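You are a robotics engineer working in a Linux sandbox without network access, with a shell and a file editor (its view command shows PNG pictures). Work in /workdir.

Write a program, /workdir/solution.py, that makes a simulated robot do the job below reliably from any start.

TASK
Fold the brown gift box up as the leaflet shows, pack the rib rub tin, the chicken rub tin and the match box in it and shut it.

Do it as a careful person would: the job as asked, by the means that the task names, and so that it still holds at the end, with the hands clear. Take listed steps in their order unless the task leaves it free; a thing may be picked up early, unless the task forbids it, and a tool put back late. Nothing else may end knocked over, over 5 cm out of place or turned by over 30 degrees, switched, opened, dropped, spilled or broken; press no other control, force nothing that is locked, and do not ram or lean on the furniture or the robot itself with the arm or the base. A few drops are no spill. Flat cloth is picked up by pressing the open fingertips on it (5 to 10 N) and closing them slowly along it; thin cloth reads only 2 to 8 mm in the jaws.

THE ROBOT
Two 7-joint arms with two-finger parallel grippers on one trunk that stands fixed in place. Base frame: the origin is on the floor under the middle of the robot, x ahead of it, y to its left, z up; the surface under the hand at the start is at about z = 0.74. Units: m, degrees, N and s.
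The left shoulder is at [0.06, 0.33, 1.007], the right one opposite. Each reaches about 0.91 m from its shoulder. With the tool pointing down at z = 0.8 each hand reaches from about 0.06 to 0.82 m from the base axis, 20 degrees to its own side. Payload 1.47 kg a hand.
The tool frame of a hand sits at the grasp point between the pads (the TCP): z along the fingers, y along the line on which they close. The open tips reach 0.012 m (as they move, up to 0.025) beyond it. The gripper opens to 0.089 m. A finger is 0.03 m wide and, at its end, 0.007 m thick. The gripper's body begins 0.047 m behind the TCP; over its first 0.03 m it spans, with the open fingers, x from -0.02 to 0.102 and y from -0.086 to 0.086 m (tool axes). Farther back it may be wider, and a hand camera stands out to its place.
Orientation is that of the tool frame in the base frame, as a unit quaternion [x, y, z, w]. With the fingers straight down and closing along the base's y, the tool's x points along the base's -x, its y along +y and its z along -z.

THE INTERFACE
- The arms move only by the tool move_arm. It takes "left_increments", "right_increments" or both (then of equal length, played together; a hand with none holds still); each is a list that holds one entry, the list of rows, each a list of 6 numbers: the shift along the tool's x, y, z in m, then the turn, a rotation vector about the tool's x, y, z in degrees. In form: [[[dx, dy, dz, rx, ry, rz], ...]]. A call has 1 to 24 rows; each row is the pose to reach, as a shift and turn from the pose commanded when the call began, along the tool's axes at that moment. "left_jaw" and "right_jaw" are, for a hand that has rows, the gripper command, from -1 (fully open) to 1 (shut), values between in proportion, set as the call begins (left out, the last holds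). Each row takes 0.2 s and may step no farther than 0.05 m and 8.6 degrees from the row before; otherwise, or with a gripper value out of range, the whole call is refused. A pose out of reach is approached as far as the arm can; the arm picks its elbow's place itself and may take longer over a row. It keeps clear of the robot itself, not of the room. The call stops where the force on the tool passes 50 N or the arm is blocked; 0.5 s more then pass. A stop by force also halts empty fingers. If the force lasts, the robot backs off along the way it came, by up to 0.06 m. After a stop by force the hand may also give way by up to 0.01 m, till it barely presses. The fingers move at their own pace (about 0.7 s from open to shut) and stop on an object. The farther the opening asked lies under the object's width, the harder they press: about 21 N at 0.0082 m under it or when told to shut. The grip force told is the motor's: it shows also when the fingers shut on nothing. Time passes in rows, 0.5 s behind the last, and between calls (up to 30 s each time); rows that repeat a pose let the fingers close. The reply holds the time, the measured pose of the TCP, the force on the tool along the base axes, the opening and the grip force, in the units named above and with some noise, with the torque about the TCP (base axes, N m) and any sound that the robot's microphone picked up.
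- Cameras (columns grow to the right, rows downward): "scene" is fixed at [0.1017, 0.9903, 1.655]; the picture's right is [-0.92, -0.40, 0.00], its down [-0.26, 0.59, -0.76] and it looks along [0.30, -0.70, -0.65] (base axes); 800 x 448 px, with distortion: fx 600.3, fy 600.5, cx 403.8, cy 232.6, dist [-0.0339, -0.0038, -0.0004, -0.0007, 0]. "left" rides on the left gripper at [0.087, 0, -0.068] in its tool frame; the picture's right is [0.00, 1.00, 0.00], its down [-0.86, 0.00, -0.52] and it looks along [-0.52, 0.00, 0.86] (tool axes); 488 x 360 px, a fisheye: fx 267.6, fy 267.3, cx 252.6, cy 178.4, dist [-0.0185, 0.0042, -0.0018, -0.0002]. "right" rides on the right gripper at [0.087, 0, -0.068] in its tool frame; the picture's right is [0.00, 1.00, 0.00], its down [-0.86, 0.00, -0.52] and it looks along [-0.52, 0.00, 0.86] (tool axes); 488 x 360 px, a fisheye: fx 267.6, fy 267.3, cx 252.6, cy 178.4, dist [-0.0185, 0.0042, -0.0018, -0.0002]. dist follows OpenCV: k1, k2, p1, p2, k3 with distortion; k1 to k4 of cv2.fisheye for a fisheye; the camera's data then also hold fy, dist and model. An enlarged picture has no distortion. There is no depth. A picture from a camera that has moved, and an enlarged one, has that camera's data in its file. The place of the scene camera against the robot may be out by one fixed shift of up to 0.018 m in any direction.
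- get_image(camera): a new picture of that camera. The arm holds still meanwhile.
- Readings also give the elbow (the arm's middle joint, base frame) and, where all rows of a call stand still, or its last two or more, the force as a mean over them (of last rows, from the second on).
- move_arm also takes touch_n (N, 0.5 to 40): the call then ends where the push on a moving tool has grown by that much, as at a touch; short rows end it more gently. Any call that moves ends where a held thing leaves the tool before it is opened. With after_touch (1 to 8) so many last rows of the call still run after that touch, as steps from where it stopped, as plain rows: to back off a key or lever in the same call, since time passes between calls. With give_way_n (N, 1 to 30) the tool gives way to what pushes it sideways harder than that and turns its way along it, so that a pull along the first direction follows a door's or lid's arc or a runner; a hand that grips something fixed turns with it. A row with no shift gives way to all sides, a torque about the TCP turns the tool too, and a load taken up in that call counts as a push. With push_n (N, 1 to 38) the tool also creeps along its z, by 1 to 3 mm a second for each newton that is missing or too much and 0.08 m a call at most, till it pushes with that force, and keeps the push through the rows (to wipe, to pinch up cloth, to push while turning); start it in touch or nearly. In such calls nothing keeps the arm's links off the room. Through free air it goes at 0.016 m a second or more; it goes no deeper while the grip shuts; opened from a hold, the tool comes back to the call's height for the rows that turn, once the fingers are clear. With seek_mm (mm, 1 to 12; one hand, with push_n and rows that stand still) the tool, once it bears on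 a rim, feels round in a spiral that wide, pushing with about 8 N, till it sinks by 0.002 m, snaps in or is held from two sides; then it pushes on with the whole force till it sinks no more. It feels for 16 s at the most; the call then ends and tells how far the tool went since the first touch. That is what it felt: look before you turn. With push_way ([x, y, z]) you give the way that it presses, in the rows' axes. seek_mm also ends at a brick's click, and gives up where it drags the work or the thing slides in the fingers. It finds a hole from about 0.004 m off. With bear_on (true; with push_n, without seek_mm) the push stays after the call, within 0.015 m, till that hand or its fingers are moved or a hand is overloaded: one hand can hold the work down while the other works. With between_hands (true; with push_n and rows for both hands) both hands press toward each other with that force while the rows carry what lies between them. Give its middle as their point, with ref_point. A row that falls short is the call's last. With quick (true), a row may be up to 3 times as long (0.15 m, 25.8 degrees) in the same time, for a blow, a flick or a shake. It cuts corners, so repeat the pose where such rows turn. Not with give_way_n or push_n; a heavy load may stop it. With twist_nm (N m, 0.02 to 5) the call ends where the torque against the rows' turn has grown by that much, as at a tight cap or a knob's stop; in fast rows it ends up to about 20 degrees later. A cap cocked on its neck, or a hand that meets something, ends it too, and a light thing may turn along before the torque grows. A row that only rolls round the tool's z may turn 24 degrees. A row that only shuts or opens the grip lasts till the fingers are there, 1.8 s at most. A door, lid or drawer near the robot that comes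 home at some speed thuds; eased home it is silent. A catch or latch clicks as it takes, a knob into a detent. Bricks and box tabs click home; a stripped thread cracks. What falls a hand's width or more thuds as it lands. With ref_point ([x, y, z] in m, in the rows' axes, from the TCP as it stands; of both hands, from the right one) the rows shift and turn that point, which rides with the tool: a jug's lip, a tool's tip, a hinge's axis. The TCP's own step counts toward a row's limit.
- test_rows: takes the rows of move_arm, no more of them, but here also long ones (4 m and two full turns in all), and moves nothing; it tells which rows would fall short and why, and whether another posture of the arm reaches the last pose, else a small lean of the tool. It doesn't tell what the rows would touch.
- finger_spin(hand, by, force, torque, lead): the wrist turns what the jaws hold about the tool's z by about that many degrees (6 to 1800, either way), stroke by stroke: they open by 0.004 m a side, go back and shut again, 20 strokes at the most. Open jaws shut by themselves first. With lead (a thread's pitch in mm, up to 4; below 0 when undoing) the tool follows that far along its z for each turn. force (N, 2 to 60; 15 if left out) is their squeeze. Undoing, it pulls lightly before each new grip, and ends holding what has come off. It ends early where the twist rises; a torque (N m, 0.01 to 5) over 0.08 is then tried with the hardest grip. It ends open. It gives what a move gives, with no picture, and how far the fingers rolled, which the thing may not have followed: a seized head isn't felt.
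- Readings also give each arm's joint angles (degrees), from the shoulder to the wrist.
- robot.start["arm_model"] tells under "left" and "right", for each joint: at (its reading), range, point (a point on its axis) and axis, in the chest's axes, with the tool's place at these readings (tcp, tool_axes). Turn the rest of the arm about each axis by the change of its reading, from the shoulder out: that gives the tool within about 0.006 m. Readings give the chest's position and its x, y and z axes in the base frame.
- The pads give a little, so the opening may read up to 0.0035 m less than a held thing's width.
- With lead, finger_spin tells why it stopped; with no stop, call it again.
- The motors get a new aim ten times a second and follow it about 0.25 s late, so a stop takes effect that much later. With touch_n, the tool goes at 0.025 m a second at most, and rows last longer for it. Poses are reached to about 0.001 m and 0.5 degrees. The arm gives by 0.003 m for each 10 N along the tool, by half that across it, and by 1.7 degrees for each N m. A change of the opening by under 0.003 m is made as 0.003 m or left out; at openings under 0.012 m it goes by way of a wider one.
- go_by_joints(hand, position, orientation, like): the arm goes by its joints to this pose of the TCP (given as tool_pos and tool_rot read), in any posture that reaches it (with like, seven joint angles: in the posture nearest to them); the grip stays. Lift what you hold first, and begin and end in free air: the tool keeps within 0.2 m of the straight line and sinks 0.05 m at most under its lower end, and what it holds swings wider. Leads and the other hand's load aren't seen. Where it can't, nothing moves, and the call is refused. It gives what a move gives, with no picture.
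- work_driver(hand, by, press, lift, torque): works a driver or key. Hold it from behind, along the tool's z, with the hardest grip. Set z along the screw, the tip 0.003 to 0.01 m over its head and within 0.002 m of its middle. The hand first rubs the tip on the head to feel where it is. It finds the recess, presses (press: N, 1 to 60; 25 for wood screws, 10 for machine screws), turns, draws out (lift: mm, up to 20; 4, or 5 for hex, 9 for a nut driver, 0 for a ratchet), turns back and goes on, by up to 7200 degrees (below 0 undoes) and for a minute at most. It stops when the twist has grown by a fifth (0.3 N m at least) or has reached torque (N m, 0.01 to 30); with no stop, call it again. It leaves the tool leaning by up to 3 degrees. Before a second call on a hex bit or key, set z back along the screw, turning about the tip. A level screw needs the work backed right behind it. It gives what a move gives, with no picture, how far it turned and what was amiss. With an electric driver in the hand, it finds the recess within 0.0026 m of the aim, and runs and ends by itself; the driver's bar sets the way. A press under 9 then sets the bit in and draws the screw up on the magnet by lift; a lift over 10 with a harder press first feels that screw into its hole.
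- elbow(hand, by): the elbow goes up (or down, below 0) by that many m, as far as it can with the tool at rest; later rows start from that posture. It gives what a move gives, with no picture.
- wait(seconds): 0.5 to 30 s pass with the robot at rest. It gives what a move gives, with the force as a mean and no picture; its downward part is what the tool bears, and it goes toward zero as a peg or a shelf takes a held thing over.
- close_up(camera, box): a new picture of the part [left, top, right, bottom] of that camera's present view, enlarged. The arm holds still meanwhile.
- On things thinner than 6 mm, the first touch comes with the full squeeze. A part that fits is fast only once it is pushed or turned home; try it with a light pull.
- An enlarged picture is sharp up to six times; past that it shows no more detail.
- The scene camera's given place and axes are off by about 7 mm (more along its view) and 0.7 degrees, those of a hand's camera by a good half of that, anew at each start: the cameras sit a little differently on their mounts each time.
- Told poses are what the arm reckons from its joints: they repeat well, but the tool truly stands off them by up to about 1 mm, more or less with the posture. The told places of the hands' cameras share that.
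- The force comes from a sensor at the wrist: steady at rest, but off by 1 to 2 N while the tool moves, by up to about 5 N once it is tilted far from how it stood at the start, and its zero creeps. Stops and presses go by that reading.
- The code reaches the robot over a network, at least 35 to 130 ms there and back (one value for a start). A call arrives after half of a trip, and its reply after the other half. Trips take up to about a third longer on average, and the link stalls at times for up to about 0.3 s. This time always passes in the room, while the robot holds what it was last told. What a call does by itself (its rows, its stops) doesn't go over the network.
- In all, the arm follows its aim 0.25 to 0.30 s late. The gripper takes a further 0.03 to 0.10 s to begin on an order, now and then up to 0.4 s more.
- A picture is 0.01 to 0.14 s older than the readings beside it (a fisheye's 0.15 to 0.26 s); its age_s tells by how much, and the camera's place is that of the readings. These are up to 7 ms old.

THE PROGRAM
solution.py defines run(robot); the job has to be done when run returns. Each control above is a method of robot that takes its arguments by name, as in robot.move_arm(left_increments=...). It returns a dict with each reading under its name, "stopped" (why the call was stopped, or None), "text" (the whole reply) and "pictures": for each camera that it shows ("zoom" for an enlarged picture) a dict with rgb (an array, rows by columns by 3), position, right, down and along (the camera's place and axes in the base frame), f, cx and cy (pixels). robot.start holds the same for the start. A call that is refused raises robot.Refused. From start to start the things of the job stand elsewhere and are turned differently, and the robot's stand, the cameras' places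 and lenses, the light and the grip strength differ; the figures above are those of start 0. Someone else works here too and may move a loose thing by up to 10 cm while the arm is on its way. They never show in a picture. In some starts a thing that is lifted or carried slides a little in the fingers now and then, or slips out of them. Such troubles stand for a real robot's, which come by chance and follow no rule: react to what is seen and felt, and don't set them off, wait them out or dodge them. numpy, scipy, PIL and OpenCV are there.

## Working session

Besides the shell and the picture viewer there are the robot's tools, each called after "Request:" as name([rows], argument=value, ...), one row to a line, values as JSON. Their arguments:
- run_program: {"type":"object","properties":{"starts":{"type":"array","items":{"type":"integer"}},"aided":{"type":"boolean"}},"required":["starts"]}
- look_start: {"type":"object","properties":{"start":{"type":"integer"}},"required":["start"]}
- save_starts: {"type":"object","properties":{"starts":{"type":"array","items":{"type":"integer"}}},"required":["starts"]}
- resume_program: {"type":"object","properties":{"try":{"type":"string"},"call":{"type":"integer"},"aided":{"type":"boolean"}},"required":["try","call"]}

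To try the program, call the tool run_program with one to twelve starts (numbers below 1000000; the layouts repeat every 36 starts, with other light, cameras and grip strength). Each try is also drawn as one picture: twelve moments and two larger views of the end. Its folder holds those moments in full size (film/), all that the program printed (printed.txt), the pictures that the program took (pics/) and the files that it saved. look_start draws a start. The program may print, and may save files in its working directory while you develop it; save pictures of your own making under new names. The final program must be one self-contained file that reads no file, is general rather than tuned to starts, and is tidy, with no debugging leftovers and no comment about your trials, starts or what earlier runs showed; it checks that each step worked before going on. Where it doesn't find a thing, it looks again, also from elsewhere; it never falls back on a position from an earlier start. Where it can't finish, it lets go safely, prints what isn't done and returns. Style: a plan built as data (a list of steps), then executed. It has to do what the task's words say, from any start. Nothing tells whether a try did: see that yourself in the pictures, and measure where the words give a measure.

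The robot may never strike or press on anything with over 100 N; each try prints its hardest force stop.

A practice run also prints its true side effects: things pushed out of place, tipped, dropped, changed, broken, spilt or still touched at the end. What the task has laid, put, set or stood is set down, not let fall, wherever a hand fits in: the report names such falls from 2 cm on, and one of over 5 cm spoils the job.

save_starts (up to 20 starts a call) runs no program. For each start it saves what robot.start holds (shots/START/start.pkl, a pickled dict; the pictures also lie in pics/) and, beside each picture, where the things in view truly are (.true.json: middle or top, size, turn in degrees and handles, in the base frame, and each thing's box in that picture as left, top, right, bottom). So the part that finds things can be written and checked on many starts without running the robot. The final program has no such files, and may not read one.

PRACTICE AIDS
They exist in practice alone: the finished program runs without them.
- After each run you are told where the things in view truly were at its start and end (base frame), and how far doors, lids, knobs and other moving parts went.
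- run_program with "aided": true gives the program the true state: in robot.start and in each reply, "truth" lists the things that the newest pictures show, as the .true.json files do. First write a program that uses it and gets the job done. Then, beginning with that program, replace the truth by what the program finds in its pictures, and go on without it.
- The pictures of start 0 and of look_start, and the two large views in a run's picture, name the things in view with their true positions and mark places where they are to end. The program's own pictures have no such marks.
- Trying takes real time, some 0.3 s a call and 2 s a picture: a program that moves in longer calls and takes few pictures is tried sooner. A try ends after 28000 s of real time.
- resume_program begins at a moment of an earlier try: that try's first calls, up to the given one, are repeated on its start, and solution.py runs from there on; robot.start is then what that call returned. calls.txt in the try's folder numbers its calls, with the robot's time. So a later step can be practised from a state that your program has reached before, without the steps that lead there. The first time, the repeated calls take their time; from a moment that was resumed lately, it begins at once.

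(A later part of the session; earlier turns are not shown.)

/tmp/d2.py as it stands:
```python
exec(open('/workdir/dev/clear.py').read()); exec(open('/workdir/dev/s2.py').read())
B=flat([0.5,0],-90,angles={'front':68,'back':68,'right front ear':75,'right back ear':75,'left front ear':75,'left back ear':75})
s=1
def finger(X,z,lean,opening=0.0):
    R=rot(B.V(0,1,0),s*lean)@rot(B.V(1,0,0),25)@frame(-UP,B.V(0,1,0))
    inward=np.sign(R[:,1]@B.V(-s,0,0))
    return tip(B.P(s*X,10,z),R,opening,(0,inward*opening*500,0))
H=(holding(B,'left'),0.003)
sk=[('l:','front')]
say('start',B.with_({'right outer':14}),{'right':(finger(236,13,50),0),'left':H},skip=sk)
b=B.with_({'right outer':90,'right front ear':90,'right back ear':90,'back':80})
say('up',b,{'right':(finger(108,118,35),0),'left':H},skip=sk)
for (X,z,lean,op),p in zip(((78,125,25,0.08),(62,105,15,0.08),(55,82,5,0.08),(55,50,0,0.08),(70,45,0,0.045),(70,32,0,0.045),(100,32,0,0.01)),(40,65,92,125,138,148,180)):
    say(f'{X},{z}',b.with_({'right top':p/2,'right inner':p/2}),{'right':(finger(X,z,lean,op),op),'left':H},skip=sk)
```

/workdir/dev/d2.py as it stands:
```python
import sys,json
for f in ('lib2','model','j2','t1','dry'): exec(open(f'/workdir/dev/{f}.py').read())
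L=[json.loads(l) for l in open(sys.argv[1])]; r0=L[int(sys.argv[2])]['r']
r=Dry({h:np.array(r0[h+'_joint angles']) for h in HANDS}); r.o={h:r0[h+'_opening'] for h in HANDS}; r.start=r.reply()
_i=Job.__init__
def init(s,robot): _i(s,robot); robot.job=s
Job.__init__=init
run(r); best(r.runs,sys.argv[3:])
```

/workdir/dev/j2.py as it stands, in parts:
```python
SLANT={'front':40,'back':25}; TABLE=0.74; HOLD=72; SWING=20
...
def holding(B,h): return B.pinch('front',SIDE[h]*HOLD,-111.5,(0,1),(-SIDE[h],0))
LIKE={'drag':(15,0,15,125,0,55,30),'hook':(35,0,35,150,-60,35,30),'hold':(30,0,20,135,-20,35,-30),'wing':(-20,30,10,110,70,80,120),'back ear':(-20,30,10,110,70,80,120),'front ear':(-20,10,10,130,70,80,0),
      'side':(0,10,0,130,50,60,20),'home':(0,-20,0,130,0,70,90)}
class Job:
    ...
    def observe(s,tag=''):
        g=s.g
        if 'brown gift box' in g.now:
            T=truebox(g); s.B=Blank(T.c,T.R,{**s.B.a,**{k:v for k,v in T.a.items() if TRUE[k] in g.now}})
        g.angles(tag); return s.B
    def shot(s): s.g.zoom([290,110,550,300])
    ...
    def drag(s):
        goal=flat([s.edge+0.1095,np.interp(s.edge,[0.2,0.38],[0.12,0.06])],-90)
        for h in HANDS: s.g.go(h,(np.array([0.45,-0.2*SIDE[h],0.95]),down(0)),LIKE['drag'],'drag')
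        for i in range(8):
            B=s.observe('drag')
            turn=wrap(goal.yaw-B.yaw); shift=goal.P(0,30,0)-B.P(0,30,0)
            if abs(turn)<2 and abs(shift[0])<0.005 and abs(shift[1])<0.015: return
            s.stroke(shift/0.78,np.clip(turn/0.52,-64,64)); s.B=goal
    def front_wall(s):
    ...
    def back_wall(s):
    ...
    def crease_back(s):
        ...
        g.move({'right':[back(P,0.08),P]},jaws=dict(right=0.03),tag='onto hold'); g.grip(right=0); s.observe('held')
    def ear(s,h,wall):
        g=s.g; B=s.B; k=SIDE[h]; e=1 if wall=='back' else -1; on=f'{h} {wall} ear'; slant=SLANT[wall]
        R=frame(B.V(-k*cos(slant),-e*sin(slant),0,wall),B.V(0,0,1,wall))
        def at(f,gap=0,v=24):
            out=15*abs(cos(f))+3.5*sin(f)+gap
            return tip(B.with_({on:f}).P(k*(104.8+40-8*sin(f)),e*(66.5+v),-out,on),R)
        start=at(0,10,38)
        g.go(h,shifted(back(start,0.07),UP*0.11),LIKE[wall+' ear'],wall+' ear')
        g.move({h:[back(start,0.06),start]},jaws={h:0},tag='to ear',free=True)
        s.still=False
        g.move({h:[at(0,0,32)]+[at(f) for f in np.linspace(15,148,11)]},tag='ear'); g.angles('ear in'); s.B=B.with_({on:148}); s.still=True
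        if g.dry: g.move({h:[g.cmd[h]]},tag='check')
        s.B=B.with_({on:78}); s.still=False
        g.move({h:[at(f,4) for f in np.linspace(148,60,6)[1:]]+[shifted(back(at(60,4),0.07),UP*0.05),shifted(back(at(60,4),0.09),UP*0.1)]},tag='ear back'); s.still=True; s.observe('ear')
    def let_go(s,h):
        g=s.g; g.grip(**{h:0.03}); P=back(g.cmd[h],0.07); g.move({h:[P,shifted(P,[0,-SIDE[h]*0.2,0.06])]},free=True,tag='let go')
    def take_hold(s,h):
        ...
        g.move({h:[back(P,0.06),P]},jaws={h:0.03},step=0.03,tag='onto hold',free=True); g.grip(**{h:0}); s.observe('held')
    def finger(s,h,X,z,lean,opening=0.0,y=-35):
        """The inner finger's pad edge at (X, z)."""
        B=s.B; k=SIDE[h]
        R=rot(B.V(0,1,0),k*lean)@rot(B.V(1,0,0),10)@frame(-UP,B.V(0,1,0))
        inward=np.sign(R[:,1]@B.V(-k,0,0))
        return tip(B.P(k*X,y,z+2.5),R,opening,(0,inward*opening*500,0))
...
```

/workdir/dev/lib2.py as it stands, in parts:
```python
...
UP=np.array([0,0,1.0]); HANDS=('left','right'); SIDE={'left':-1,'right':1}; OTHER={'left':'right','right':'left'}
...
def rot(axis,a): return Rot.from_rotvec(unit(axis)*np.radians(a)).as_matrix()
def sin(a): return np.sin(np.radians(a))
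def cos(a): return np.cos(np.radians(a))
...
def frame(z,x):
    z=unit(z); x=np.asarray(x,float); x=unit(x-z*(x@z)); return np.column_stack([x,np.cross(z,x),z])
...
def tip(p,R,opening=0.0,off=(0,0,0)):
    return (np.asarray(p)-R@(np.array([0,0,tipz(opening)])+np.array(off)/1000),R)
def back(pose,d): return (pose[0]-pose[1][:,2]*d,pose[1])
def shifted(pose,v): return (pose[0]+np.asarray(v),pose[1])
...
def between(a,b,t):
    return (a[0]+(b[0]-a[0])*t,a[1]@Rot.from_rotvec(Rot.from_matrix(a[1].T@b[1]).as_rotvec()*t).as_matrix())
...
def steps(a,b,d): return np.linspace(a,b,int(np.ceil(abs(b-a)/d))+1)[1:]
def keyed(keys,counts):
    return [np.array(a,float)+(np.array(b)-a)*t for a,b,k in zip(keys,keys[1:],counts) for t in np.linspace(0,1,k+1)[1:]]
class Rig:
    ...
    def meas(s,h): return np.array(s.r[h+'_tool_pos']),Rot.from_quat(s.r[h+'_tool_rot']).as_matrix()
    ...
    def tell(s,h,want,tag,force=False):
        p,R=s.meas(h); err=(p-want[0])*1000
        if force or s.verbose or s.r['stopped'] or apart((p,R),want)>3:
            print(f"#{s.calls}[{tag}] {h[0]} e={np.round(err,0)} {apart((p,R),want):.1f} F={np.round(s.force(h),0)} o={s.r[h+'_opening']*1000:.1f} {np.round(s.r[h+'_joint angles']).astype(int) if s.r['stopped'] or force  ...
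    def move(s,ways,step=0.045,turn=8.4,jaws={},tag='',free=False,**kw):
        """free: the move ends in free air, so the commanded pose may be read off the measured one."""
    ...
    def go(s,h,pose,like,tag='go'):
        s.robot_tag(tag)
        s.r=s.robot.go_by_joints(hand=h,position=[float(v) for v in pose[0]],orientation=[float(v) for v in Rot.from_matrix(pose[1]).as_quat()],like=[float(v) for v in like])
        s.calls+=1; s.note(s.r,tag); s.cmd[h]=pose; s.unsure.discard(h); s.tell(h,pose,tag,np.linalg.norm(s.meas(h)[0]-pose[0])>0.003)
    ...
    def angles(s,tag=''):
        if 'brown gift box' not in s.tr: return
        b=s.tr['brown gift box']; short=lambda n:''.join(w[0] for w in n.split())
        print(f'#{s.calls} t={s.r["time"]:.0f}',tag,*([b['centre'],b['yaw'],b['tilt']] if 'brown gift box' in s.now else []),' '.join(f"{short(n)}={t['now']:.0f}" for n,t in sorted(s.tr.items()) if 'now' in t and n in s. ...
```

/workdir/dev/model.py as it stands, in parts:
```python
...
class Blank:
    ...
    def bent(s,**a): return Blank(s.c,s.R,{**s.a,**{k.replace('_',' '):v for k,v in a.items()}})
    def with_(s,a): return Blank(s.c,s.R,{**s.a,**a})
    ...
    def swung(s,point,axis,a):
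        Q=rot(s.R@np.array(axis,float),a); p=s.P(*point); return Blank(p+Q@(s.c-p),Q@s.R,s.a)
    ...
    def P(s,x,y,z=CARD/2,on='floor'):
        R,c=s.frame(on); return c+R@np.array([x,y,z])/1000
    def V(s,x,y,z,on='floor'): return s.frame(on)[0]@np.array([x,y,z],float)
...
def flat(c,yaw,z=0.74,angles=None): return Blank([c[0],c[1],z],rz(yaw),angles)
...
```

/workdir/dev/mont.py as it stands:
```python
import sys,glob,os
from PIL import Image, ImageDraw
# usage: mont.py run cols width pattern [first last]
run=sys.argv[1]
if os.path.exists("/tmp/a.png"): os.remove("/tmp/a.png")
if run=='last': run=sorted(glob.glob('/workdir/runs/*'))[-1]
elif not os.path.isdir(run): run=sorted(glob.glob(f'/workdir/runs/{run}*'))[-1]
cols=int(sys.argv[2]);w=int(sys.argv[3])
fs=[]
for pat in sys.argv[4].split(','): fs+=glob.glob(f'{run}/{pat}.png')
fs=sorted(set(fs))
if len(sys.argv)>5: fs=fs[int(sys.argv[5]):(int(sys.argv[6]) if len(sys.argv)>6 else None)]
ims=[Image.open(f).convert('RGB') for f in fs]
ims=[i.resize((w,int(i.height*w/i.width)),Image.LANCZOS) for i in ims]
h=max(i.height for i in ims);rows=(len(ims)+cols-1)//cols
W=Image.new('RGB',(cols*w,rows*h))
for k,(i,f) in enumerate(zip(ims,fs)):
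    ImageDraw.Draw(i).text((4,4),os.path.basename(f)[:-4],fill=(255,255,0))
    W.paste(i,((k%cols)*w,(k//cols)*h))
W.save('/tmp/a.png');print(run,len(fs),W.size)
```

```bash
cd /workdir; head -32 runs/024_start12/printed.txt | cut -c1-200; ls runs/024_start12/pics | head -30; python3 dev/mont.py 024 3 520 'pics/*zoom'
```

```text
#5[meet] r e=[ 0.  0. -0.] 0.4 F=[-0. -0.  0.] o=0.0 
#5 t=70 met [0.548, 0.0, 0.741] -90.0 0 bw=134 l=-4
#6[grip] l e=[ 0. -0.  0.] 0.7 F=[-1. -2.  0.] o=69.6 
#7[off] l e=[-0.  1. -3.] 1.2 F=[-2. -2.  0.] o=69.6 
#7 t=73 off [0.546, 0.0, 0.741] -90.0 0 bw=129 l=3
#9[crease] r e=[10.  1. 21.] 1.2 F=[ 4. -2. 30.] o=0.0 [ 44  49 -27  78  27  72 -78]
#9 t=75 creased [0.543, 0.0, 0.741] -91.0 0 bw=143 lbe=-13 l=3 rbe=-13
#11[release] r e=[-0. -0. -1.] 0.3 F=[ 0. -0.  1.] o=0.0 
#11 t=77 released [0.536, -0.001, 0.741] -91.0 0 bw=120 lbe=-4 l=4 rbe=-4
#13[on] l e=[ 0.  0. -4.] 1.0 F=[-1. -1.  1.] o=69.6 
#14[grip] l e=[-0.  0. -2.] 0.8 F=[-1. -1.  2.] o=3.2 
#14 t=80 on [0.527, -0.002, 0.741] -92.0 0 bw=122 lbe=-4 l=5 rbe=-4
#15[leave] r e=[-0.  1. -1.] 0.2 F=[-1. -0. -0.] o=0.0 
#15 t=82 left it [0.527, -0.002, 0.741] -92.0 0 bw=122 lbe=-4 l=5 rbe=-4
#16[return] r e=[1. 1. 0.] 0.2 F=[0. 0. 0.] o=0.0 
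#17[unfold] l e=[ 0. -0. -6.] 1.0 F=[-1. -2. -1.] o=2.9 
#17 t=87 unfolded [0.536, -0.004, 0.747] -91.0 4 bw=76 lbe=-4 l=3
#19 t=89 back [0.533, -0.002, 0.741] -89.0 0 lbe=-4
#22 t=94 held [0.533, -0.004, 0.742] -89.0 0 bw=74 fw=71 lbe=-4 rbe=-4
#25 t=101 ear in [0.534, -0.005, 0.742] -89.0 0 bw=72 fw=71 lbe=138 l=3
#26 t=104 ear [0.533, -0.004, 0.742] -89.0 0 bw=69 fw=71 lbe=69 rbe=-3
#29 t=114 ear in [0.533, -0.004, 0.742] -89.0 0 bw=70 fw=71 lbe=69 lfe=146
#30 t=116 ear [0.533, -0.003, 0.742] -89.0 0 bw=70 fw=71 lfe=74 rbe=-3
#33 t=121 free [0.533, -0.004, 0.741] -89.0 0 lbe=69 lfe=74
#36 t=127 held [0.533, -0.003, 0.742] -89.0 0 bw=70 fw=71 lbe=69 lfe=74 l=3
#39 t=134 ear in [0.533, -0.003, 0.741] -89.0 0 bw=71 fw=71 lbe=69 lfe=74 rbe=-3 rfe=146
#40 t=137 ear [0.533, -0.003, 0.742] -89.0 0 bw=71 fw=71 lbe=69 lfe=74 rfe=74
#43 t=146 ear in [0.535, -0.002, 0.742] -88.0 0 bw=71 fw=71 lbe=69 lfe=74 rbe=139 rfe=74
#44 t=149 ear [0.533, -0.003, 0.742] -89.0 0 bw=68 fw=71 lbe=69 lfe=74 rbe=70 rfe=74
#46 t=150 swung [0.533, -0.003, 0.742] -70.0 0 bw=68 fw=71 lbe=69 lfe=74 rfe=74
#48 t=157 rolled [0.532, -0.001, 0.762] -70.0 11 bw=69 fw=71 lbe=69 lfe=74 low=11 rfe=74
#50 t=161 raised [0.534, -0.002, 0.742] -70.0 0 fw=71 lbe=69 lfe=74 rbe=88 rfe=88 riw=6 row=85 rwt=7
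045_zoom.json
045_zoom.png
048_zoom.json
048_zoom.png
050_zoom.json
050_zoom.png
060_zoom.json
060_zoom.png
092_zoom.json
092_zoom.png
101_zoom.json
101_zoom.png
104_zoom.json
104_zoom.png
108_zoom.json
108_zoom.png
113_zoom.json
113_zoom.png
/workdir/runs/024_start12 9 (1560, 873)
```

View /tmp/a.png

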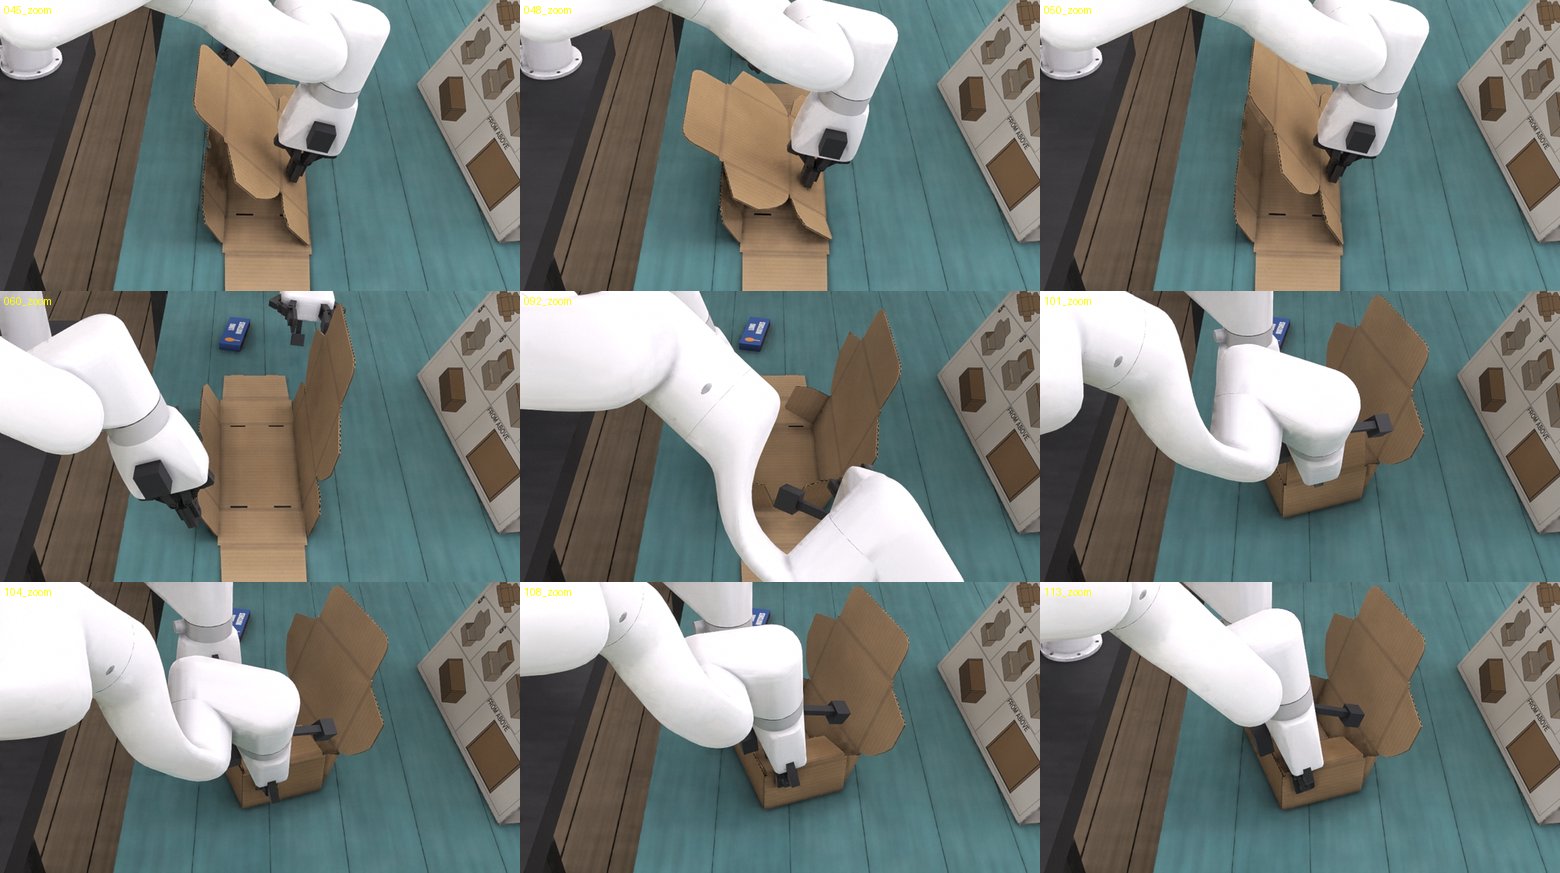

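```bash
cd /workdir; sed -n 54,60p runs/024_start12/calls.txt; python3 - <<'E'
s=open('/workdir/dev/j2.py').read()
old=s[s.index("    def finger(s,h,X"):]
new='''    def carried(s,h,S):
        Q=S.R@s.B.R.T; p,R=s.g.cmd[h]; return (S.c+Q@(p-s.B.c),Q@R)
    def clamp_ears(s,h):
        g=s.g; k=SIDE[h]; o=OTHER[h]; B=s.B
        g.move({o:[holding(B.bent(front=a),o) for a in steps(B.a['front'],90,7)]},tag='upright'); s.B=B=B.bent(front=90)
        corner=B.R.T@(B.with_({f'{h} back ear':90}).P(k*165.5,68.5,on=f'{h} back ear')-B.c)*1000; y=(corner[1]-5.8)/2+1.5
        R=rot(B.V(1,0,0),4)@frame(-UP,B.V(0,-1,0)); at=lambda x,y,z:tip(B.P(k*x,y,z),R,0.003)
        g.go(h,at(115,y-10,170),LIKE['clamp'],'clamp')
        g.move({h:[at(115,y,90),at(113,y,corner[2]+2)]},jaws={h:0.055},step=0.03,tag='over ears',free=True)
        g.move({h:[at(104.8,y,corner[2]+2)]*3},jaws={h:0},tag='pinch ears'); g.angles('pinched'); s.shot(); g.verbose=1; s.still=False
        g.move({h:[at(104.8,y/2,corner[2]/2+4),at(104.8,0,5),at(104.8,0,5)]},step=0.006,tag='down'); g.angles('down')
        z=(g.meas(h)[0]-at(104.8,0,5)[0])[2]*1000
        g.move({h:[at(104.8,0,5-z)]*2},tag='down'); g.angles('down')
        g.move({h:[at(104.8,0,6)]*2},tag='ease'); g.angles('eased'); g.verbose=0
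        s.B=B.with_({'back':90,f'{h} back ear':90,f'{h} front ear':90}); s.still=True; s.shot()
    def finger(s,h,X,z,lean,opening=0.0,y=-12):
        """The inner finger's pad edge at (X, z)."""
        B=s.B; k=SIDE[h]
        R=rot(B.V(0,1,0),k*lean)@rot(B.V(1,0,0),TILT)@frame(-UP,B.V(0,CAM,0))
        inward=np.sign(R[:,1]@B.V(-k,0,0))
        return tip(B.P(k*X,y,z+2.5),R,opening,(0,inward*opening*500,0))
    def swing(s,h,yaw):
        B=s.B; L=[B.swung((0,0,0),(0,0,1),a) for a in steps(0,yaw-B.yaw,7)]; s.still=False
        s.g.move({h:[s.carried(h,S) for S in L]},tag='swing'); s.B=L[-1]; s.still=True; s.observe('swung')
    def raise_side(s,h):
        g=s.g; k=SIDE[h]; o=OTHER[h]
        if SWING: s.swing(o,-90+k*SWING)
        B=s.B; F=lambda *a:s.finger(h,*a)
        rolled=lambda a:B.swung((-k*108.2,0,0),(0,1,0),-k*a).with_({f'{o} outer':B.a.get(f'{o} outer',0) if B.a.get(f'{o} outer',0)>45 else a})
        H={a:s.carried(o,rolled(a)) for a in (0,5,11)}
        start=F(238,12,50); outside=shifted(start,B.V(k*0.06,0,0.004))
        g.go(h,shifted(outside,UP*0.13),LIKE['side'],'side')
        s.B=rolled(11); g.move({h:[between(g.cmd[h],outside,0.5),outside],o:[H[5],H[11]]},jaws={h:0},tag='roll',free=True); g.angles('rolled')
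        g.move({h:[start]},step=0.02,tag='under'); s.B=B; s.still=False
        arc=[F(108.2+r*cos(a)+10*sin(a),1.4+r*sin(a)-14*cos(a),l) for a,r,l in keyed([(12,130,50),(92,118,35)],[11])]
        g.move({h:[start]*2+arc,o:[H[5],H[0]]},tag='raise'); g.angles('raised')
    def roll_side(s,h):
        g=s.g; o=OTHER[h]; F=lambda *a:s.finger(h,*a); g.verbose=1; B=s.B
        def state(t,i): s.B=B.with_({f'{h} outer':90,f'{h} top':t,f'{h} inner':i,f'{h} front ear':90,f'{h} back ear':90}); s.still=g.dry
        g.move({h:[F(92,120,33,0.06),F(73,104,30,0.06)]},step=0.012,jaws={h:0.06},tag='over'); g.angles('60')
        g.move({h:[F(62,79,30,0.06)]},step=0.008,tag='over'); g.angles('90'); s.shot()
        for now,X,z,lean in ((0.06,66,60,22),(0.048,78,45,14),(0.036,88,37,8),(0.025,95,34,3),(0.016,98,34,0)):
            state(90,90); g.move({h:[F(X,z,lean,now)]},step=0.007,jaws={h:now},tag='roll'); g.angles(f'{X},{z}')
            if X==78: s.shot()
        g.move({h:[F(100,34,0,0.0096)]*3},jaws={h:0},tag='clamp'); g.angles('clamp'); s.shot(); g.verbose=0
def part1(j):
    j.drag(); j.front_wall(); j.back_wall(); j.crease_back(); j.ear('left','back'); j.ear('left','front'); part2(j)
def part2(j):
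    j.clamp_ears('left'); j.let_go('right'); j.ear('right','front'); j.ear('right','back'); j.raise_side('right'); j.roll_side('right')
TILT=10; CAM=-1; SWING=0; LIKE['clamp']=(20,0,10,120,0,50,-140); LIKE['side']=(-20,35,6,88,43,83,134)
'''
s=s.replace(old,new)
open('/workdir/dev/j2.py','w').write(s)
E
cat > dev/t1.py <<'E'
def run(robot):
    j=Job(robot); j.B=flat([0.533,-0.003],-89,angles={'front':71,'back':70,'left front ear':74,'left back ear':69}); part2(j)
E
cd /tmp; python3 /workdir/dev/d2.py /workdir/runs/024_start12/log.jsonl 30 clamp side | grep -v '^#' | cut -c1-230
```

```text
54 110.7 s move_arm
55 113.8 s move_arm
56 116.5 s move_arm
57 117.5 s move_arm
58 118.6 s move_arm
59 120.8 s move_arm
60 123.0 s go_by_joints
    1 upright      r[38, 16, -6, 126, 3, 39, -61] 
    4 clamp        l[18, 7, 8, 115, -4, 55, -151] 
    6 over ears    l[19, 23, 7, 120, -8, 34, -148] 
    7 pinch ears   l[20, 23, 7, 119, -8, 34, -147] l:link~left front ear=6
    8 down         l[20, 26, 6, 120, -9, 31, -146] l:tip+~table=4 l:tip-~table=4
    9 down         l[20, 26, 6, 120, -9, 31, -146] l:tip+~table=4 l:tip-~table=4
   10 ease         l[20, 25, 6, 120, -9, 31, -146] l:tip+~table=5 l:tip-~table=5
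   13 let go       r[27, -10, -18, 132, -4, 58, -81] l:link~left front ear=-0 l:link~left back ear=3 l:tip+~table=5 l:tip-~table=5 l:body~left front ear=6
   15 front ear    r[-19, -7, 10, 136, 53, 73, -38] l:link~left front ear=-0 l:link~left back ear=3 l:tip+~table=5 l:tip-~table=5 l:body~left front ear=6
   17 to ear       r[-13, 15, 16, 140, 68, 51, -56] l:link~left front ear=-0 l:link~left back ear=3 l:tip+~table=5 l:tip-~table=5 l:body~left front ear=6
   20 ear          r[-7, 26, 19, 127, 69, 44, -50] l:tip+~table=5 l:tip-~table=5
   20 check        r[-7, 26, 19, 127, 69, 44, -50] r:cam~right wing=-4 l:link~left front ear=-0 l:link~left back ear=3 r:cam~right back ear=3 l:tip+~table=5
   23 ear back     r[-19, 3, 10, 128, 52, 71, -37] l:tip+~table=5 l:tip-~table=5
   27 back ear     r[-16, 34, 6, 94, 60, 82, 142] l:link~left front ear=-0 l:link~left back ear=3 l:tip+~table=5 l:tip-~table=5 l:body~left front ear=6
   29 to ear       r[-11, 48, 9, 95, 65, 69, 132] l:link~left front ear=-0 l:link~left back ear=3 l:tip+~table=5 l:tip-~table=5 l:body~left front ear=6
   32 ear          r[-8, 42, 13, 109, 72, 61, 125] l:tip+~table=5 l:tip-~table=5
   33 check        r[-8, 42, 13, 109, 72, 61, 125] l:link~left front ear=-0 r:body~right wing=1 l:link~left back ear=3 l:tip+~table=5 l:tip-~table=5
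   35 ear back     r[-18, 28, 6, 106, 60, 81, 136] l:tip+~table=5 l:tip-~table=5
   36 side         r[-23, 10, 3, 126, 55, 68, 131] l:link~left front ear=-0 l:link~left back ear=3 l:tip+~table=5 l:tip-~table=5 l:body~left front ear=6
   38 roll         l[7, 24, 16, 125, 5, 23, -162] !J7:13 r[-22, 27, 4, 125, 63, 57, 116] l:link~left front ear=-3 l:link~left back ear=1 l:tip+~table=4 l:tip-~table=5 l:body~left front ear=6
   39 under        r[-18, 26, 8, 128, 69, 52, 116] l:link~left front ear=-0 r:link~right inner=2 l:link~left back ear=3 l:tip+~table=4 l:tip-~table=6
   42 raise        l[20, 25, 6, 120, -9, 31, -146] r[-2, 5, 17, 133, 56, 35, 152] l:tip+~table=5 l:tip-~table=5
   44 over         r[2, 10, 19, 133, 52, 27, 156] l:tip+~table=5 l:tip-~table=5
   45 over         r[3, 14, 20, 132, 55, 23, 153] l:tip+~table=5 l:tip-~table=5
   46 roll         r[9, 15, 15, 132, 40, 19, 168] !J7:7 l:link~left front ear=-0 l:link~left back ear=3 l:tip+~table=5 l:tip-~table=5 l:body~left front ear=6
   47 roll         r[19, 16, 6, 132, 22, 18, 184] !J7:-9 l:link~left front ear=-0 l:link~left back ear=3 l:tip+~table=5 l:tip-~table=5 l:body~left front ear=6
   48 roll         r[26, 16, -1, 131, 10, 20, 196] !J7:-21 l:link~left front ear=-0 l:link~left back ear=3 l:tip+~table=5 l:tip-~table=5 l:body~left front ear=6
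   49 roll         r[32, 17, -6, 130, 0, 23, 205] !J7:-30 l:link~left front ear=-0 l:link~left back ear=3 r:link~right inner=5 r:link~right top=5 l:tip+~table=5
   50 roll         r[35, 17, -8, 128, -4, 26, 210] !J7:-35 l:link~left front ear=-0 l:link~left back ear=3 r:link~right inner=4 r:link~right top=4 l:tip+~table=5
   51 clamp        r[35, 18, -8, 128, -4, 26, 210] !J7:-35 r:link~right outer=-1 r:link~right top=-1 r:link~right inner=-1 l:link~left front ear=-0 l:link~left back ear=3
clamp left
   J2:51 [-46, 53, 94, 110, -57, 79, -115] -> [-37, 63, 74, 114, -73, 65, -108] elbow y 0.45..0.49 z>1.11
   J4:50 [-46, 37, 85, 112, -43, 67, -124] -> [-30, 48, 62, 115, -60, 52, -114] elbow y 0.41..0.45 z>1.17
   J2:42 [-44, 61, 98, 109, -64, 86, -112] -> [-39, 71, 80, 114, -80, 72, -107] elbow y 0.47..0.51 z>1.07
   J7:36 [-36, 17, 67, 114, -21, 57, -139] -> [-18, 36, 46, 117, -43, 41, -123] elbow y 0.35..0.39 z>1.22
   J2:33 [-43, 70, 103, 109, -70, 94, -110] -> [-40, 80, 85, 114, -86, 81, -106] elbow y 0.47..0.52 z>1.03
   J7:28 [-11, 9, 38, 115, -9, 55, -147] -> [-2, 29, 29, 119, -27, 35, -133] elbow y 0.31..0.34 z>1.24
side right
   J7:17 [51, 62, -93, 123, 93, 121, 119] -> [100, 88, -93, 121, 91, 82, 158] elbow y 0.03..0.17 z>1.02
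   J7:17 [50, 71, -97, 123, 99, 129, 120] -> [100, 97, -97, 121, 96, 90, 158] elbow y 0.03..0.15 z>0.98
   J2:14 [49, 80, -101, 124, 105, 137, 121] -> [99, 104, -101, 121, 101, 97, 159] elbow y 0.03..0.15 z>0.94
   J7:9 [46, 28, -74, 124, 73, 89, 122] -> [95, 48, -71, 123, 61, 46, 166] elbow y 0.10..0.26 z>1.19
   J7:3 [40, 21, -66, 124, 69, 83, 124] -> [90, 38, -64, 124, 50, 38, 172] elbow y 0.13..0.28 z>1.21
   J7:-4 [33, 17, -57, 125, 65, 79, 125] -> [83, 31, -56, 126, 39, 33, 179] elbow y 0.16..0.31 z>1.22
```

```bash
cd /workdir; sed -i "s/^TILT=10; CAM=-1; SWING=0; LIKE\['clamp'\]=(20,0,10,120,0,50,-140); LIKE\['side'\]=.*/TILT=15; CAM=1; SWING=0; LIKE['clamp']=(-15,12,42,115,-10,55,-145); SLANT['front']=30/; s/opening=0.0,y=-12)/opening=0.0,y=-25)/; s/R=rot(B.V(1,0,0),4)@frame/R=rot(B.V(1,0,0),1)@frame/" dev/j2.py; cd /tmp; python3 /workdir/dev/d2.py /workdir/runs/024_start12/log.jsonl 30 side | grep -v '^#' | sed 's/l:tip.~table=[0-9]//g; s/l:link~left [a-z]* ear=[0-9]//g; s/l:body~left [a-z]* ear=[0-9]//g' | cut -c1-200
```

```text
    1 upright      r[38, 16, -6, 126, 3, 39, -61] 
    4 clamp        l[-14, 12, 43, 111, -10, 59, -146] 
    6 over ears    l[-8, 29, 35, 116, -25, 41, -137] 
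    7 pinch ears   l[-7, 29, 34, 115, -25, 42, -136] 
    8 down         l[-6, 32, 33, 116, -27, 39, -134]  
    9 down         l[-6, 32, 33, 116, -27, 39, -134]  
   10 ease         l[-6, 31, 33, 116, -27, 39, -134]  
   13 let go       r[27, -10, -18, 132, -4, 58, -81]     l:block~lid=7
   15 front ear    r[-22, 0, 8, 136, 58, 79, -47]     l:block~lid=7
   17 to ear       r[-16, 21, 13, 137, 71, 60, -64]     l:block~lid=7
   20 ear          r[-10, 31, 17, 125, 75, 54, -59]  
   20 check        r[-10, 31, 17, 125, 75, 54, -59] r:cam~right back ear=-4    
   23 ear back     r[-22, 10, 8, 127, 58, 77, -46]  
   28 back ear     r[-16, 34, 6, 94, 60, 82, 142]     l:block~lid=7
   29 to ear       r[-11, 48, 9, 95, 65, 69, 132]     l:block~lid=7
   32 ear          r[-8, 42, 13, 109, 72, 61, 125]  
   33 check        r[-8, 42, 13, 109, 72, 61, 125]  r:body~right wing=1   
   36 ear back     r[-18, 28, 6, 106, 60, 81, 136]  
   40 side         r[-12, 5, -8, 133, 61, 65, -54]     l:block~lid=7
   41 roll         l[-17, 32, 40, 122, -20, 30, -145] r[-13, 24, -7, 131, 73, 58, -72] l:link~left front ear=-2 l:link~left back ear=-0   l:block~lid=7
   43 under        r[-8, 22, -2, 134, 80, 53, -72]  r:link~right inner=1   
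   46 raise        l[-5, 31, 33, 116, -27, 39, -134] r[9, 1, 9, 139, 66, 30, -34]  
   47 over         r[12, 6, 12, 138, 65, 21, -32]  
   49 over         r[13, 11, 13, 136, 71, 18, -38]  
   50 roll         r[18, 13, 10, 137, 55, 12, -23]   r:cam~right wing=4  
   51 roll         r[29, 13, -1, 138, 32, 10, -1]   r:cam~right wing=5  
   52 roll         r[40, 14, -12, 138, 15, 12, 15]   r:cam~right wing=5  
   53 roll         r[49, 15, -21, 137, 3, 15, 26]   r:link~right inner=4 r:link~right top=4 r:cam~right wing=5
   53 roll         r[53, 16, -25, 135, -2, 17, 31]   r:link~right inner=3 r:link~right top=3 r:cam~right wing=5
   55 clamp        r[53, 16, -25, 135, -2, 17, 31] r:link~right outer=-2 r:link~right top=-2 r:link~right inner=-2  
side right
   J4:31 [57, 33, -87, 131, 80, 92, -62] -> [105, 58, -79, 128, 75, 48, -20] elbow y 0.07..0.22 z>1.15
   J4:31 [55, 24, -82, 131, 75, 84, -60] -> [101, 46, -72, 129, 65, 38, -15] elbow y 0.10..0.26 z>1.20
   J4:31 [52, 17, -76, 132, 71, 78, -59] -> [97, 38, -66, 131, 56, 31, -10] elbow y 0.13..0.31 z>1.22
   J4:30 [36, 8, -58, 132, 65, 70, -56] -> [87, 27, -56, 133, 38, 23, 2] elbow y 0.17..0.32 z>1.23
   J4:30 [17, 6, -38, 133, 63, 67, -55] -> [73, 20, -43, 134, 18, 18, 16] elbow y 0.21..0.34 z>1.24
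   J4:30 [-2, 5, -18, 133, 62, 65, -54] -> [59, 17, -30, 135, 3, 17, 27] elbow y 0.23..0.35 z>1.25
```

```bash
cd /workdir; sed -i "s/^TILT=15;/TILT=10;/; s/opening=0.0,y=-25)/opening=0.0,y=-35)/; s/j.ear('right','front'); j.ear('right','back'); j.raise/j.ear('right','back'); j.ear('right','front'); j.raise/" dev/j2.py; cd /tmp; python3 /workdir/dev/d2.py /workdir/runs/024_start12/log.jsonl 30 | grep -v '^#' | sed 's/l:tip.~table=[0-9]//g; s/l:link~left [a-z]* ear=[0-9]//g; s/l:body~left [a-z]* ear=[0-9]//g' | grep '[~!]'| cut -c1-200; cd /workdir; cat dev/lib2.py dev/model.py dev/j2.py dev/t1.py > solution.py
```

```text
   13 let go       r[27, -10, -18, 132, -4, 58, -81]     l:block~lid=7
   18 back ear     r[-16, 34, 6, 94, 60, 82, 142]     l:block~lid=7
   20 to ear       r[-11, 48, 9, 95, 65, 69, 132]     l:block~lid=7
   24 check        r[-8, 42, 13, 109, 72, 61, 125] r:cam~right front ear=-8  r:body~right wing=1  
   31 front ear    r[-22, 0, 8, 136, 58, 79, -47]     l:block~lid=7
   32 to ear       r[-16, 21, 13, 137, 71, 60, -64]     l:block~lid=7
   36 check        r[-10, 31, 17, 125, 75, 54, -59]     l:block~lid=7
   40 side         r[-13, 6, -8, 130, 56, 69, -51]     l:block~lid=7
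   41 roll         l[-17, 32, 40, 122, -20, 30, -145] r[-13, 25, -6, 129, 66, 61, -68] l:link~left front ear=-2 l:link~left back ear=-0   l:block~lid=7
   43 under        r[-9, 23, -2, 132, 73, 55, -68]   r:link~right inner=2  
   50 roll         r[17, 12, 10, 136, 46, 18, -16]   r:cam~right wing=4  
   51 roll         r[24, 13, 2, 137, 27, 17, 2]   r:cam~right wing=5  
   52 roll         r[31, 13, -5, 136, 12, 19, 16]   r:cam~right wing=5  
   52 roll         r[37, 14, -10, 134, 1, 22, 26]   r:link~right inner=5 r:link~right top=5 r:cam~right wing=5
   53 roll         r[40, 15, -12, 133, -4, 24, 31]   r:link~right inner=4 r:link~right top=4 r:cam~right wing=5
   54 clamp        r[40, 15, -12, 133, -4, 24, 31] r:link~right top=-1 r:link~right inner=-1 r:link~right outer=-1  
```

Request:
resume_program(try="runs/024_start12", call=56, aided=true)

```text
start 12: the program ran to its end; ended at 176 s after 34 calls; force stops 0; side effects: rub box right front ear is still touched; rub box left front ear is still touched; rub box left back ear is still touched; picture: runs/025_start12/film.png
truly, at the start (base frame, m): brown gift box middle [0.487, -0.042, 0.741], turned -94.0 degrees; rib rub tin middle [0.479, -0.463, 0.748], turned 100.0 degrees; brown gift box inside top [0.491, -0.043, 0.743], turned -94.0 degrees; chicken rub tin middle [0.592, -0.363, 0.748], turned 80.0 degrees; match box middle [0.486, 0.392, 0.748], turned 79.0 degrees; brown gift box left outer wall middle [0.498, 0.102, 0.741], turned to 0.0 degrees (shut 90.0, open 0.0); brown gift box left front ear middle [0.396, 0.1, 0.741], turned to -0.0 degrees (shut 90.0, open 0.0); brown gift box left wall top middle [0.501, 0.142, 0.741], turned to 0.0 degrees (shut 90.0, open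 0.0); brown gift box left inner wall middle [0.504, 0.181, 0.741], turned to 0.0 degrees (shut 90.0, open 0.0); brown gift box left back ear middle [0.599, 0.084, 0.741], turned to 0.0 degrees (shut 90.0, open 0.0); brown gift box front wall middle [0.384, -0.034, 0.741], turned to 0.0 degrees (shut 90.0, open 0.0); brown gift box back wall middle [0.59, -0.05, 0.741], turned to -0.0 degrees (shut 90.0, open 0.0); brown gift box right inner wall middle [0.47, -0.266, 0.741], turned to 0.0 degrees (shut 90.0, open 0.0); brown gift box right front ear middle [0.375, -0.169, 0.741], turned to -0.0 degrees (shut 90.0, open 0.0); brown gift box left lid wing middle [0.701, 0.066, 0.741], turned to 0.0 degrees (shut 90.0, open 0.0); brown gift box right wall top middle [0.473, -0.227, 0.741], turned to 0.0 degrees (shut 90.0, open 0.0)
truly, at the end (base frame, m): brown gift box middle [0.531, -0.003, 0.742], turned -89.0 degrees; rib rub tin middle [0.479, -0.463, 0.748], turned 100.0 degrees; brown gift box inside top [0.535, -0.002, 0.743], turned -89.0 degrees; chicken rub tin middle [0.592, -0.363, 0.748], turned 80.0 degrees; match box middle [0.485, 0.405, 0.748], turned 79.0 degrees; brown gift box right front ear middle [0.496, -0.108, 0.777], turned to 89.6 degrees (shut 90.0, open 0.0); brown gift box left back ear middle [0.567, 0.103, 0.778], turned to 89.7 degrees (shut 90.0, open 0.0); brown gift box left front ear middle [0.493, 0.102, 0.777], turned to 89.7 degrees (shut 90.0, open 0.0); brown gift box left outer wall middle [0.529, 0.142, 0.742], turned to 0.4 degrees (shut 90.0, open 0.0); brown gift box right outer wall middle [0.534, -0.148, 0.742], turned to 0.1 degrees (shut 90.0, open 0.0); brown gift box right back ear middle [0.573, -0.117, 0.778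], turned to 70.0 degrees (shut 90.0, open 0.0); brown gift box right wall top middle [0.534, -0.187, 0.743], turned to 28.7 degrees (shut 90.0, open 0.0); brown gift box front wall middle [0.464, -0.004, 0.778], turned to 89.2 degrees (shut 90.0, open 0.0); brown gift box left inner wall middle [0.528, 0.222, 0.743], turned to 0.2 degrees (shut 90.0, open 0.0); brown gift box back wall middle [0.599, -0.001, 0.778], turned to 88.2 degrees (shut 90.0, open 0.0); brown gift box right inner wall middle [0.535, -0.222, 0.762], turned to -0.6 degrees (shut 90.0, open 0.0)
truly, parts that move: brown gift box left outer wall turns from 90 (shut) to 0 (open) degrees: 0 at the start, 0 to 10.2 on the way, 0.4 at the end; brown gift box left front ear turns from 90 (shut) to 0 (open) degrees: -0 at the start, -0.9 to 146.5 on the way, 89.7 at the end; brown gift box left wall top turns from 90 (shut) to 0 (open) degrees: 0 at the start, 0 to 0.6 on the way, 0.5 at the end; brown gift box left inner wall turns from 90 (shut) to 0 (open) degrees: 0 at the start, 0 to 0.2 on the way, 0.2 at the end; brown gift box left back ear turns from 90 (shut) to 0 (open) degrees: 0 at the start, -13.6 to 138 on the way, 89.7 at the end; brown gift box front wall turns from 90 (shut) to 0 (open) degrees: 0 at the start, 0 to 92 on the way, 89.2 at the end; brown gift box back wall turns from 90 (shut) to 0 (open) degrees: -0 at the start, -0 to 143.9 on the way, 88.2 at the end; brown gift box right inner wall turns from 90 (shut) to 0 (open) degrees: 0 at the start, -0.6 to 0.9 on the way, -0.6 at the end
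#4 t=124 pinched [0.533, -0.005, 0.742] -89.0 0 bw=70 fw=90 lbe=88 lfe=88
#6[down] l e=[ 3. -4. 15.] 0.6 F=[-5. -1. 24.] o=3.2 [  -6   30   33  115  -26   40 -135]
#6 t=126 down [0.532, -0.006, 0.742] -90.0 0 bw=75 fw=92 lbe=90 lfe=90
#7[down] l e=[ 3. -3. 13.] 0.4 F=[-6.  1. 23.] o=3.2 [  -5   32   32  115  -27   39 -134]
#7 t=127 down [0.533, -0.007, 0.742] -90.0 0 bw=91 fw=92 lbe=89 lfe=90
#8[ease] l e=[ 0. -1. -0.] 0.0 F=[ 0. -2. -1.] o=3.2 
#8 t=128 eased [0.532, -0.005, 0.743] -89.0 0 bw=90 fw=91 lbe=89 lfe=89
#14 t=141 ear in [0.534, -0.001, 0.742] -88.0 1 bw=89 lbe=91 lfe=91 rbe=139
#15 t=144 ear [0.532, -0.003, 0.742] -88.0 0 bw=89 fw=90 lbe=90 lfe=90 l=3
#18 t=153 ear in [0.529, -0.002, 0.742] -90.0 0 bw=89 fw=90 lbe=91 lfe=91 rbe=70 rfe=134
#19 t=155 ear [0.53, -0.003, 0.742] -89.0 0 bw=89 fw=90 lbe=90 lfe=90 l=3
#21 t=159 rolled [0.531, -0.001, 0.761] -89.0 10 bw=89 fw=90 lbe=90 lfe=90 low=10 l=3
#23 t=164 raised [0.531, -0.002, 0.742] -89.0 0 bw=88 fw=89 lbe=90 lfe=90 rbe=70 rfe=68
#24[over] r e=[-0. -1. -0.] 0.3 F=[-0.  0.  0.] o=60.5 
#24 t=166 60 [0.531, -0.002, 0.742] -89.0 0 bw=88 fw=89 lbe=90 lfe=90 rbe=70 rfe=68
#25[over] r e=[-0. -1.  0.] 0.3 F=[ 0. -0.  0.] o=60.5 
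#25 t=167 90 [0.531, -0.002, 0.742] -89.0 0 fw=89 lbe=90 lfe=90 rbe=70 rfe=76 rwt=29
#27[roll] r e=[-0.  0. -0.] 0.2 F=[-0. -0.  0.] o=60.5 
#27 t=169 66,60 [0.531, -0.002, 0.742] -89.0 0 bw=88 fw=89 lbe=90 lfe=90 rbe=70 rfe=69 rwt=29
#28[roll] r e=[-0.  0.  1.] 0.3 F=[ 0. -0.  0.] o=48.4 
#28 t=170 78,45 [0.531, -0.003, 0.742] -89.0 0 bw=88 fw=89 lbe=90 lfe=90 rbe=70 rfe=68 rwt=29
#30[roll] r e=[-0.  0.  0.] 0.2 F=[0. 0. 0.] o=36.4 
#30 t=172 88,37 [0.531, -0.002, 0.742] -89.0 0 fw=89 lbe=90 lfe=90 rbe=70 rfe=68 rwt=29
#31[roll] r e=[-0.  0.  0.] 0.2 F=[ 0. -0.  0.] o=25.2 
#31 t=173 95,34 [0.531, -0.002, 0.742] -89.0 0 fw=89 lbe=90 lfe=90 rbe=70 rfe=72 rwt=29
#32[roll] r e=[-0.  0. -0.] 0.3 F=[-0. -0.  0.] o=16.4 
#32 t=175 98,34 [0.531, -0.002, 0.742] -89.0 0 bw=88 fw=89 lbe=90 lfe=90 rbe=70 rfe=80 rwt=29
#33[clamp] r e=[-0. -0. -0.] 0.1 F=[ 0. -1.  0.] o=2.9 
#33 t=176 clamp [0.531, -0.003, 0.742] -89.0 0 bw=88 fw=89 lbe=90 lfe=90 rbe=70 rfe=90 rwt=29
```

```bash
cd /workdir; sed -n 63,68p runs/025_start12/calls.txt; python3 - <<'E'
s=open('/workdir/dev/j2.py').read()
old=s[s.index("    def ear(s,h,wall):"):s.index("    def let_go(s,h):")]
new='''    def ear(s,h,wall):
        g=s.g; B=s.B; k=SIDE[h]; e=1 if wall=='back' else -1; on=f'{h} {wall} ear'; slant=SLANT[wall]
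        def at(f,gap=0,v=24):
            yaw=np.interp(f,[90,140],[0,YAW[wall]])
            R=rot(B.V(0,e,0,wall),k*yaw*e*SG)@frame(B.V(-k*cos(slant),-e*sin(slant),0,wall),B.V(0,0,1,wall))
            S=B.with_({on:f}); n=np.abs(R.T@S.V(0,0,1,on))
            return tip(S.P(k*(104.8+42-8*sin(f)),e*(66.5+v),-(16*n[0]+6.3*n[1]+gap),on),R)
        start=at(0,10,38)
        g.go(h,shifted(back(start,0.07),UP*0.11),LIKE[wall+' ear'],wall+' ear')
        g.move({h:[back(start,0.06),start]},jaws={h:0},tag='to ear',free=True)
        s.still=False
        g.move({h:[at(0,0,32)]+[at(f) for f in [*np.linspace(15,178,12),178]]},tag='ear'); g.tell(h,g.cmd[h],'ear',True); g.angles('ear in'); s.B=B.with_({on:178}); s.still=True
        if g.dry: g.move({h:[g.cmd[h]]},tag='check')
        s.B=B.with_({on:88}); s.still=False
        g.move({h:[at(f,4) for f in np.linspace(178,70,7)[1:]]+[shifted(back(at(70,4),0.07),UP*0.05),shifted(back(at(70,4),0.09),UP*0.1)]},tag='ear back'); s.still=True; s.observe('ear')
'''
s=s.replace(old,new).replace("j.clamp_ears('left'); j.let_go('right'); j.ear('right','back'); j.ear('right','front');","j.clamp_ears('left'); j.let_go('right'); part3(j)\ndef part3(j):\n    j.ear('right','front'); j.ear('right','back');")+"YAW={'front':0,'back':18}; SG=-1; SLANT['front']=35\n"
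open('/workdir/dev/j2.py','w').write(s)
E
cat > dev/t1.py <<'E'
def run(robot):
    j=Job(robot); j.B=flat([0.532,-0.005],-89,angles={'front':90,'back':90,'left front ear':90,'left back ear':90}); part3(j)
E
cat > /tmp/f.sh <<'E'
grep -v '^#' | sed 's/l:tip.~table=[0-9]//g; s/l:link~left [a-z]* ear=[-0-9]*//g; s/l:body~left [a-z]* ear=[0-9]//g; s/l:block~lid=[0-9]//' | cut -c1-200
E
cd /tmp; python3 /workdir/dev/d2.py /workdir/runs/025_start12/log.jsonl 11 | sh /tmp/f.sh | head -14; python3 -c "
import json
for i,l in enumerate(open('/workdir/runs/025_start12/log.jsonl')):
    e=json.loads(l); print(i,e['tag'],e['r']['time'],end='; ')"
```

```text
63 126.6 s move_arm
64 127.7 s move_arm
65 127.8 s close_up
66 128.9 s move_arm
67 131.0 s move_arm
68 136.2 s go_by_joints
    2 front ear    r[-21, -4, 8, 136, 56, 76, -43]     
    3 to ear       r[-15, 18, 14, 139, 69, 56, -60]     
    7 ear          r[-7, 27, 19, 128, 76, 47, -56]  
    8 check        r[-7, 27, 19, 128, 76, 47, -56]   r:cam~right wing=2 r:link~right front ear=2 r:link~front=3
   10 ear back     r[-20, 7, 9, 126, 56, 74, -42]  
   15 back ear     r[-17, 34, 6, 94, 60, 83, 142]     
   16 to ear       r[-11, 48, 9, 94, 65, 70, 132]     
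   20 ear          r[-7, 37, 17, 119, 97, 48, 116]  
   21 check        r[-7, 37, 17, 119, 97, 48, 116] r:cam~front=-8 r:cam~right front ear=-8   
   23 ear back     r[-19, 26, 6, 108, 60, 81, 136]  
   28 side         r[-13, 6, -8, 130, 56, 69, -51]     
   29 roll         l[-17, 32, 39, 122, -19, 30, -145] r[-14, 25, -6, 129, 66, 61, -68]     
   31 under        r[-9, 23, -2, 133, 73, 55, -68]   r:link~right inner=2  
   34 raise        l[-5, 31, 32, 116, -26, 39, -135] r[7, 1, 8, 138, 59, 36, -30]  
0 start 116.5; 1 upright 117.9; 2 clamp 120.5; 3 over ears 122.5; 4 pinch ears 123.7; Traceback (most recent call last):
  File "<string>", line 4, in <module>
    e=json.loads(l); print(i,e['tag'],e['r']['time'],end='; ')
                                      ~~~~~~^^^^^^^^
KeyError: 'time'
```

```bash
cd /workdir; sed -i "s/,B.V(0,0,1,wall))\$/,B.V(0,e*ROLL[wall],1,wall))/; s/^YAW={'front':0,'back':18}/ROLL={'front':0,'back':0.3}; YAW={'front':4,'back':17}/" dev/j2.py; cd /tmp; python3 /workdir/dev/d2.py /workdir/runs/025_start12/log.jsonl 11 | sh /tmp/f.sh | head -10; cd /workdir; cat dev/lib2.py dev/model.py dev/j2.py dev/t1.py > solution.py
```

```text
    2 front ear    r[-21, -4, 8, 136, 56, 76, -43]     
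    3 to ear       r[-15, 18, 14, 139, 69, 56, -60]     
    7 ear          r[-7, 29, 19, 126, 70, 50, -55]  
    8 check        r[-7, 29, 19, 126, 70, 50, -55] r:cam~right wing=-5 r:cam~right back ear=-2   r:link~right front ear=5
   10 ear back     r[-20, 7, 9, 126, 56, 74, -42]  
   15 back ear     r[-16, 34, 5, 93, 60, 83, 157]     
   17 to ear       r[-10, 48, 7, 94, 65, 70, 147]     
   20 ear          r[-6, 37, 16, 119, 96, 49, 132]  
   21 check        r[-6, 37, 16, 119, 96, 49, 132] r:cam~front=-6 r:cam~right front ear=-5 r:body~right wing=-1  
   24 ear back     r[-18, 26, 5, 108, 61, 81, 151]  
```

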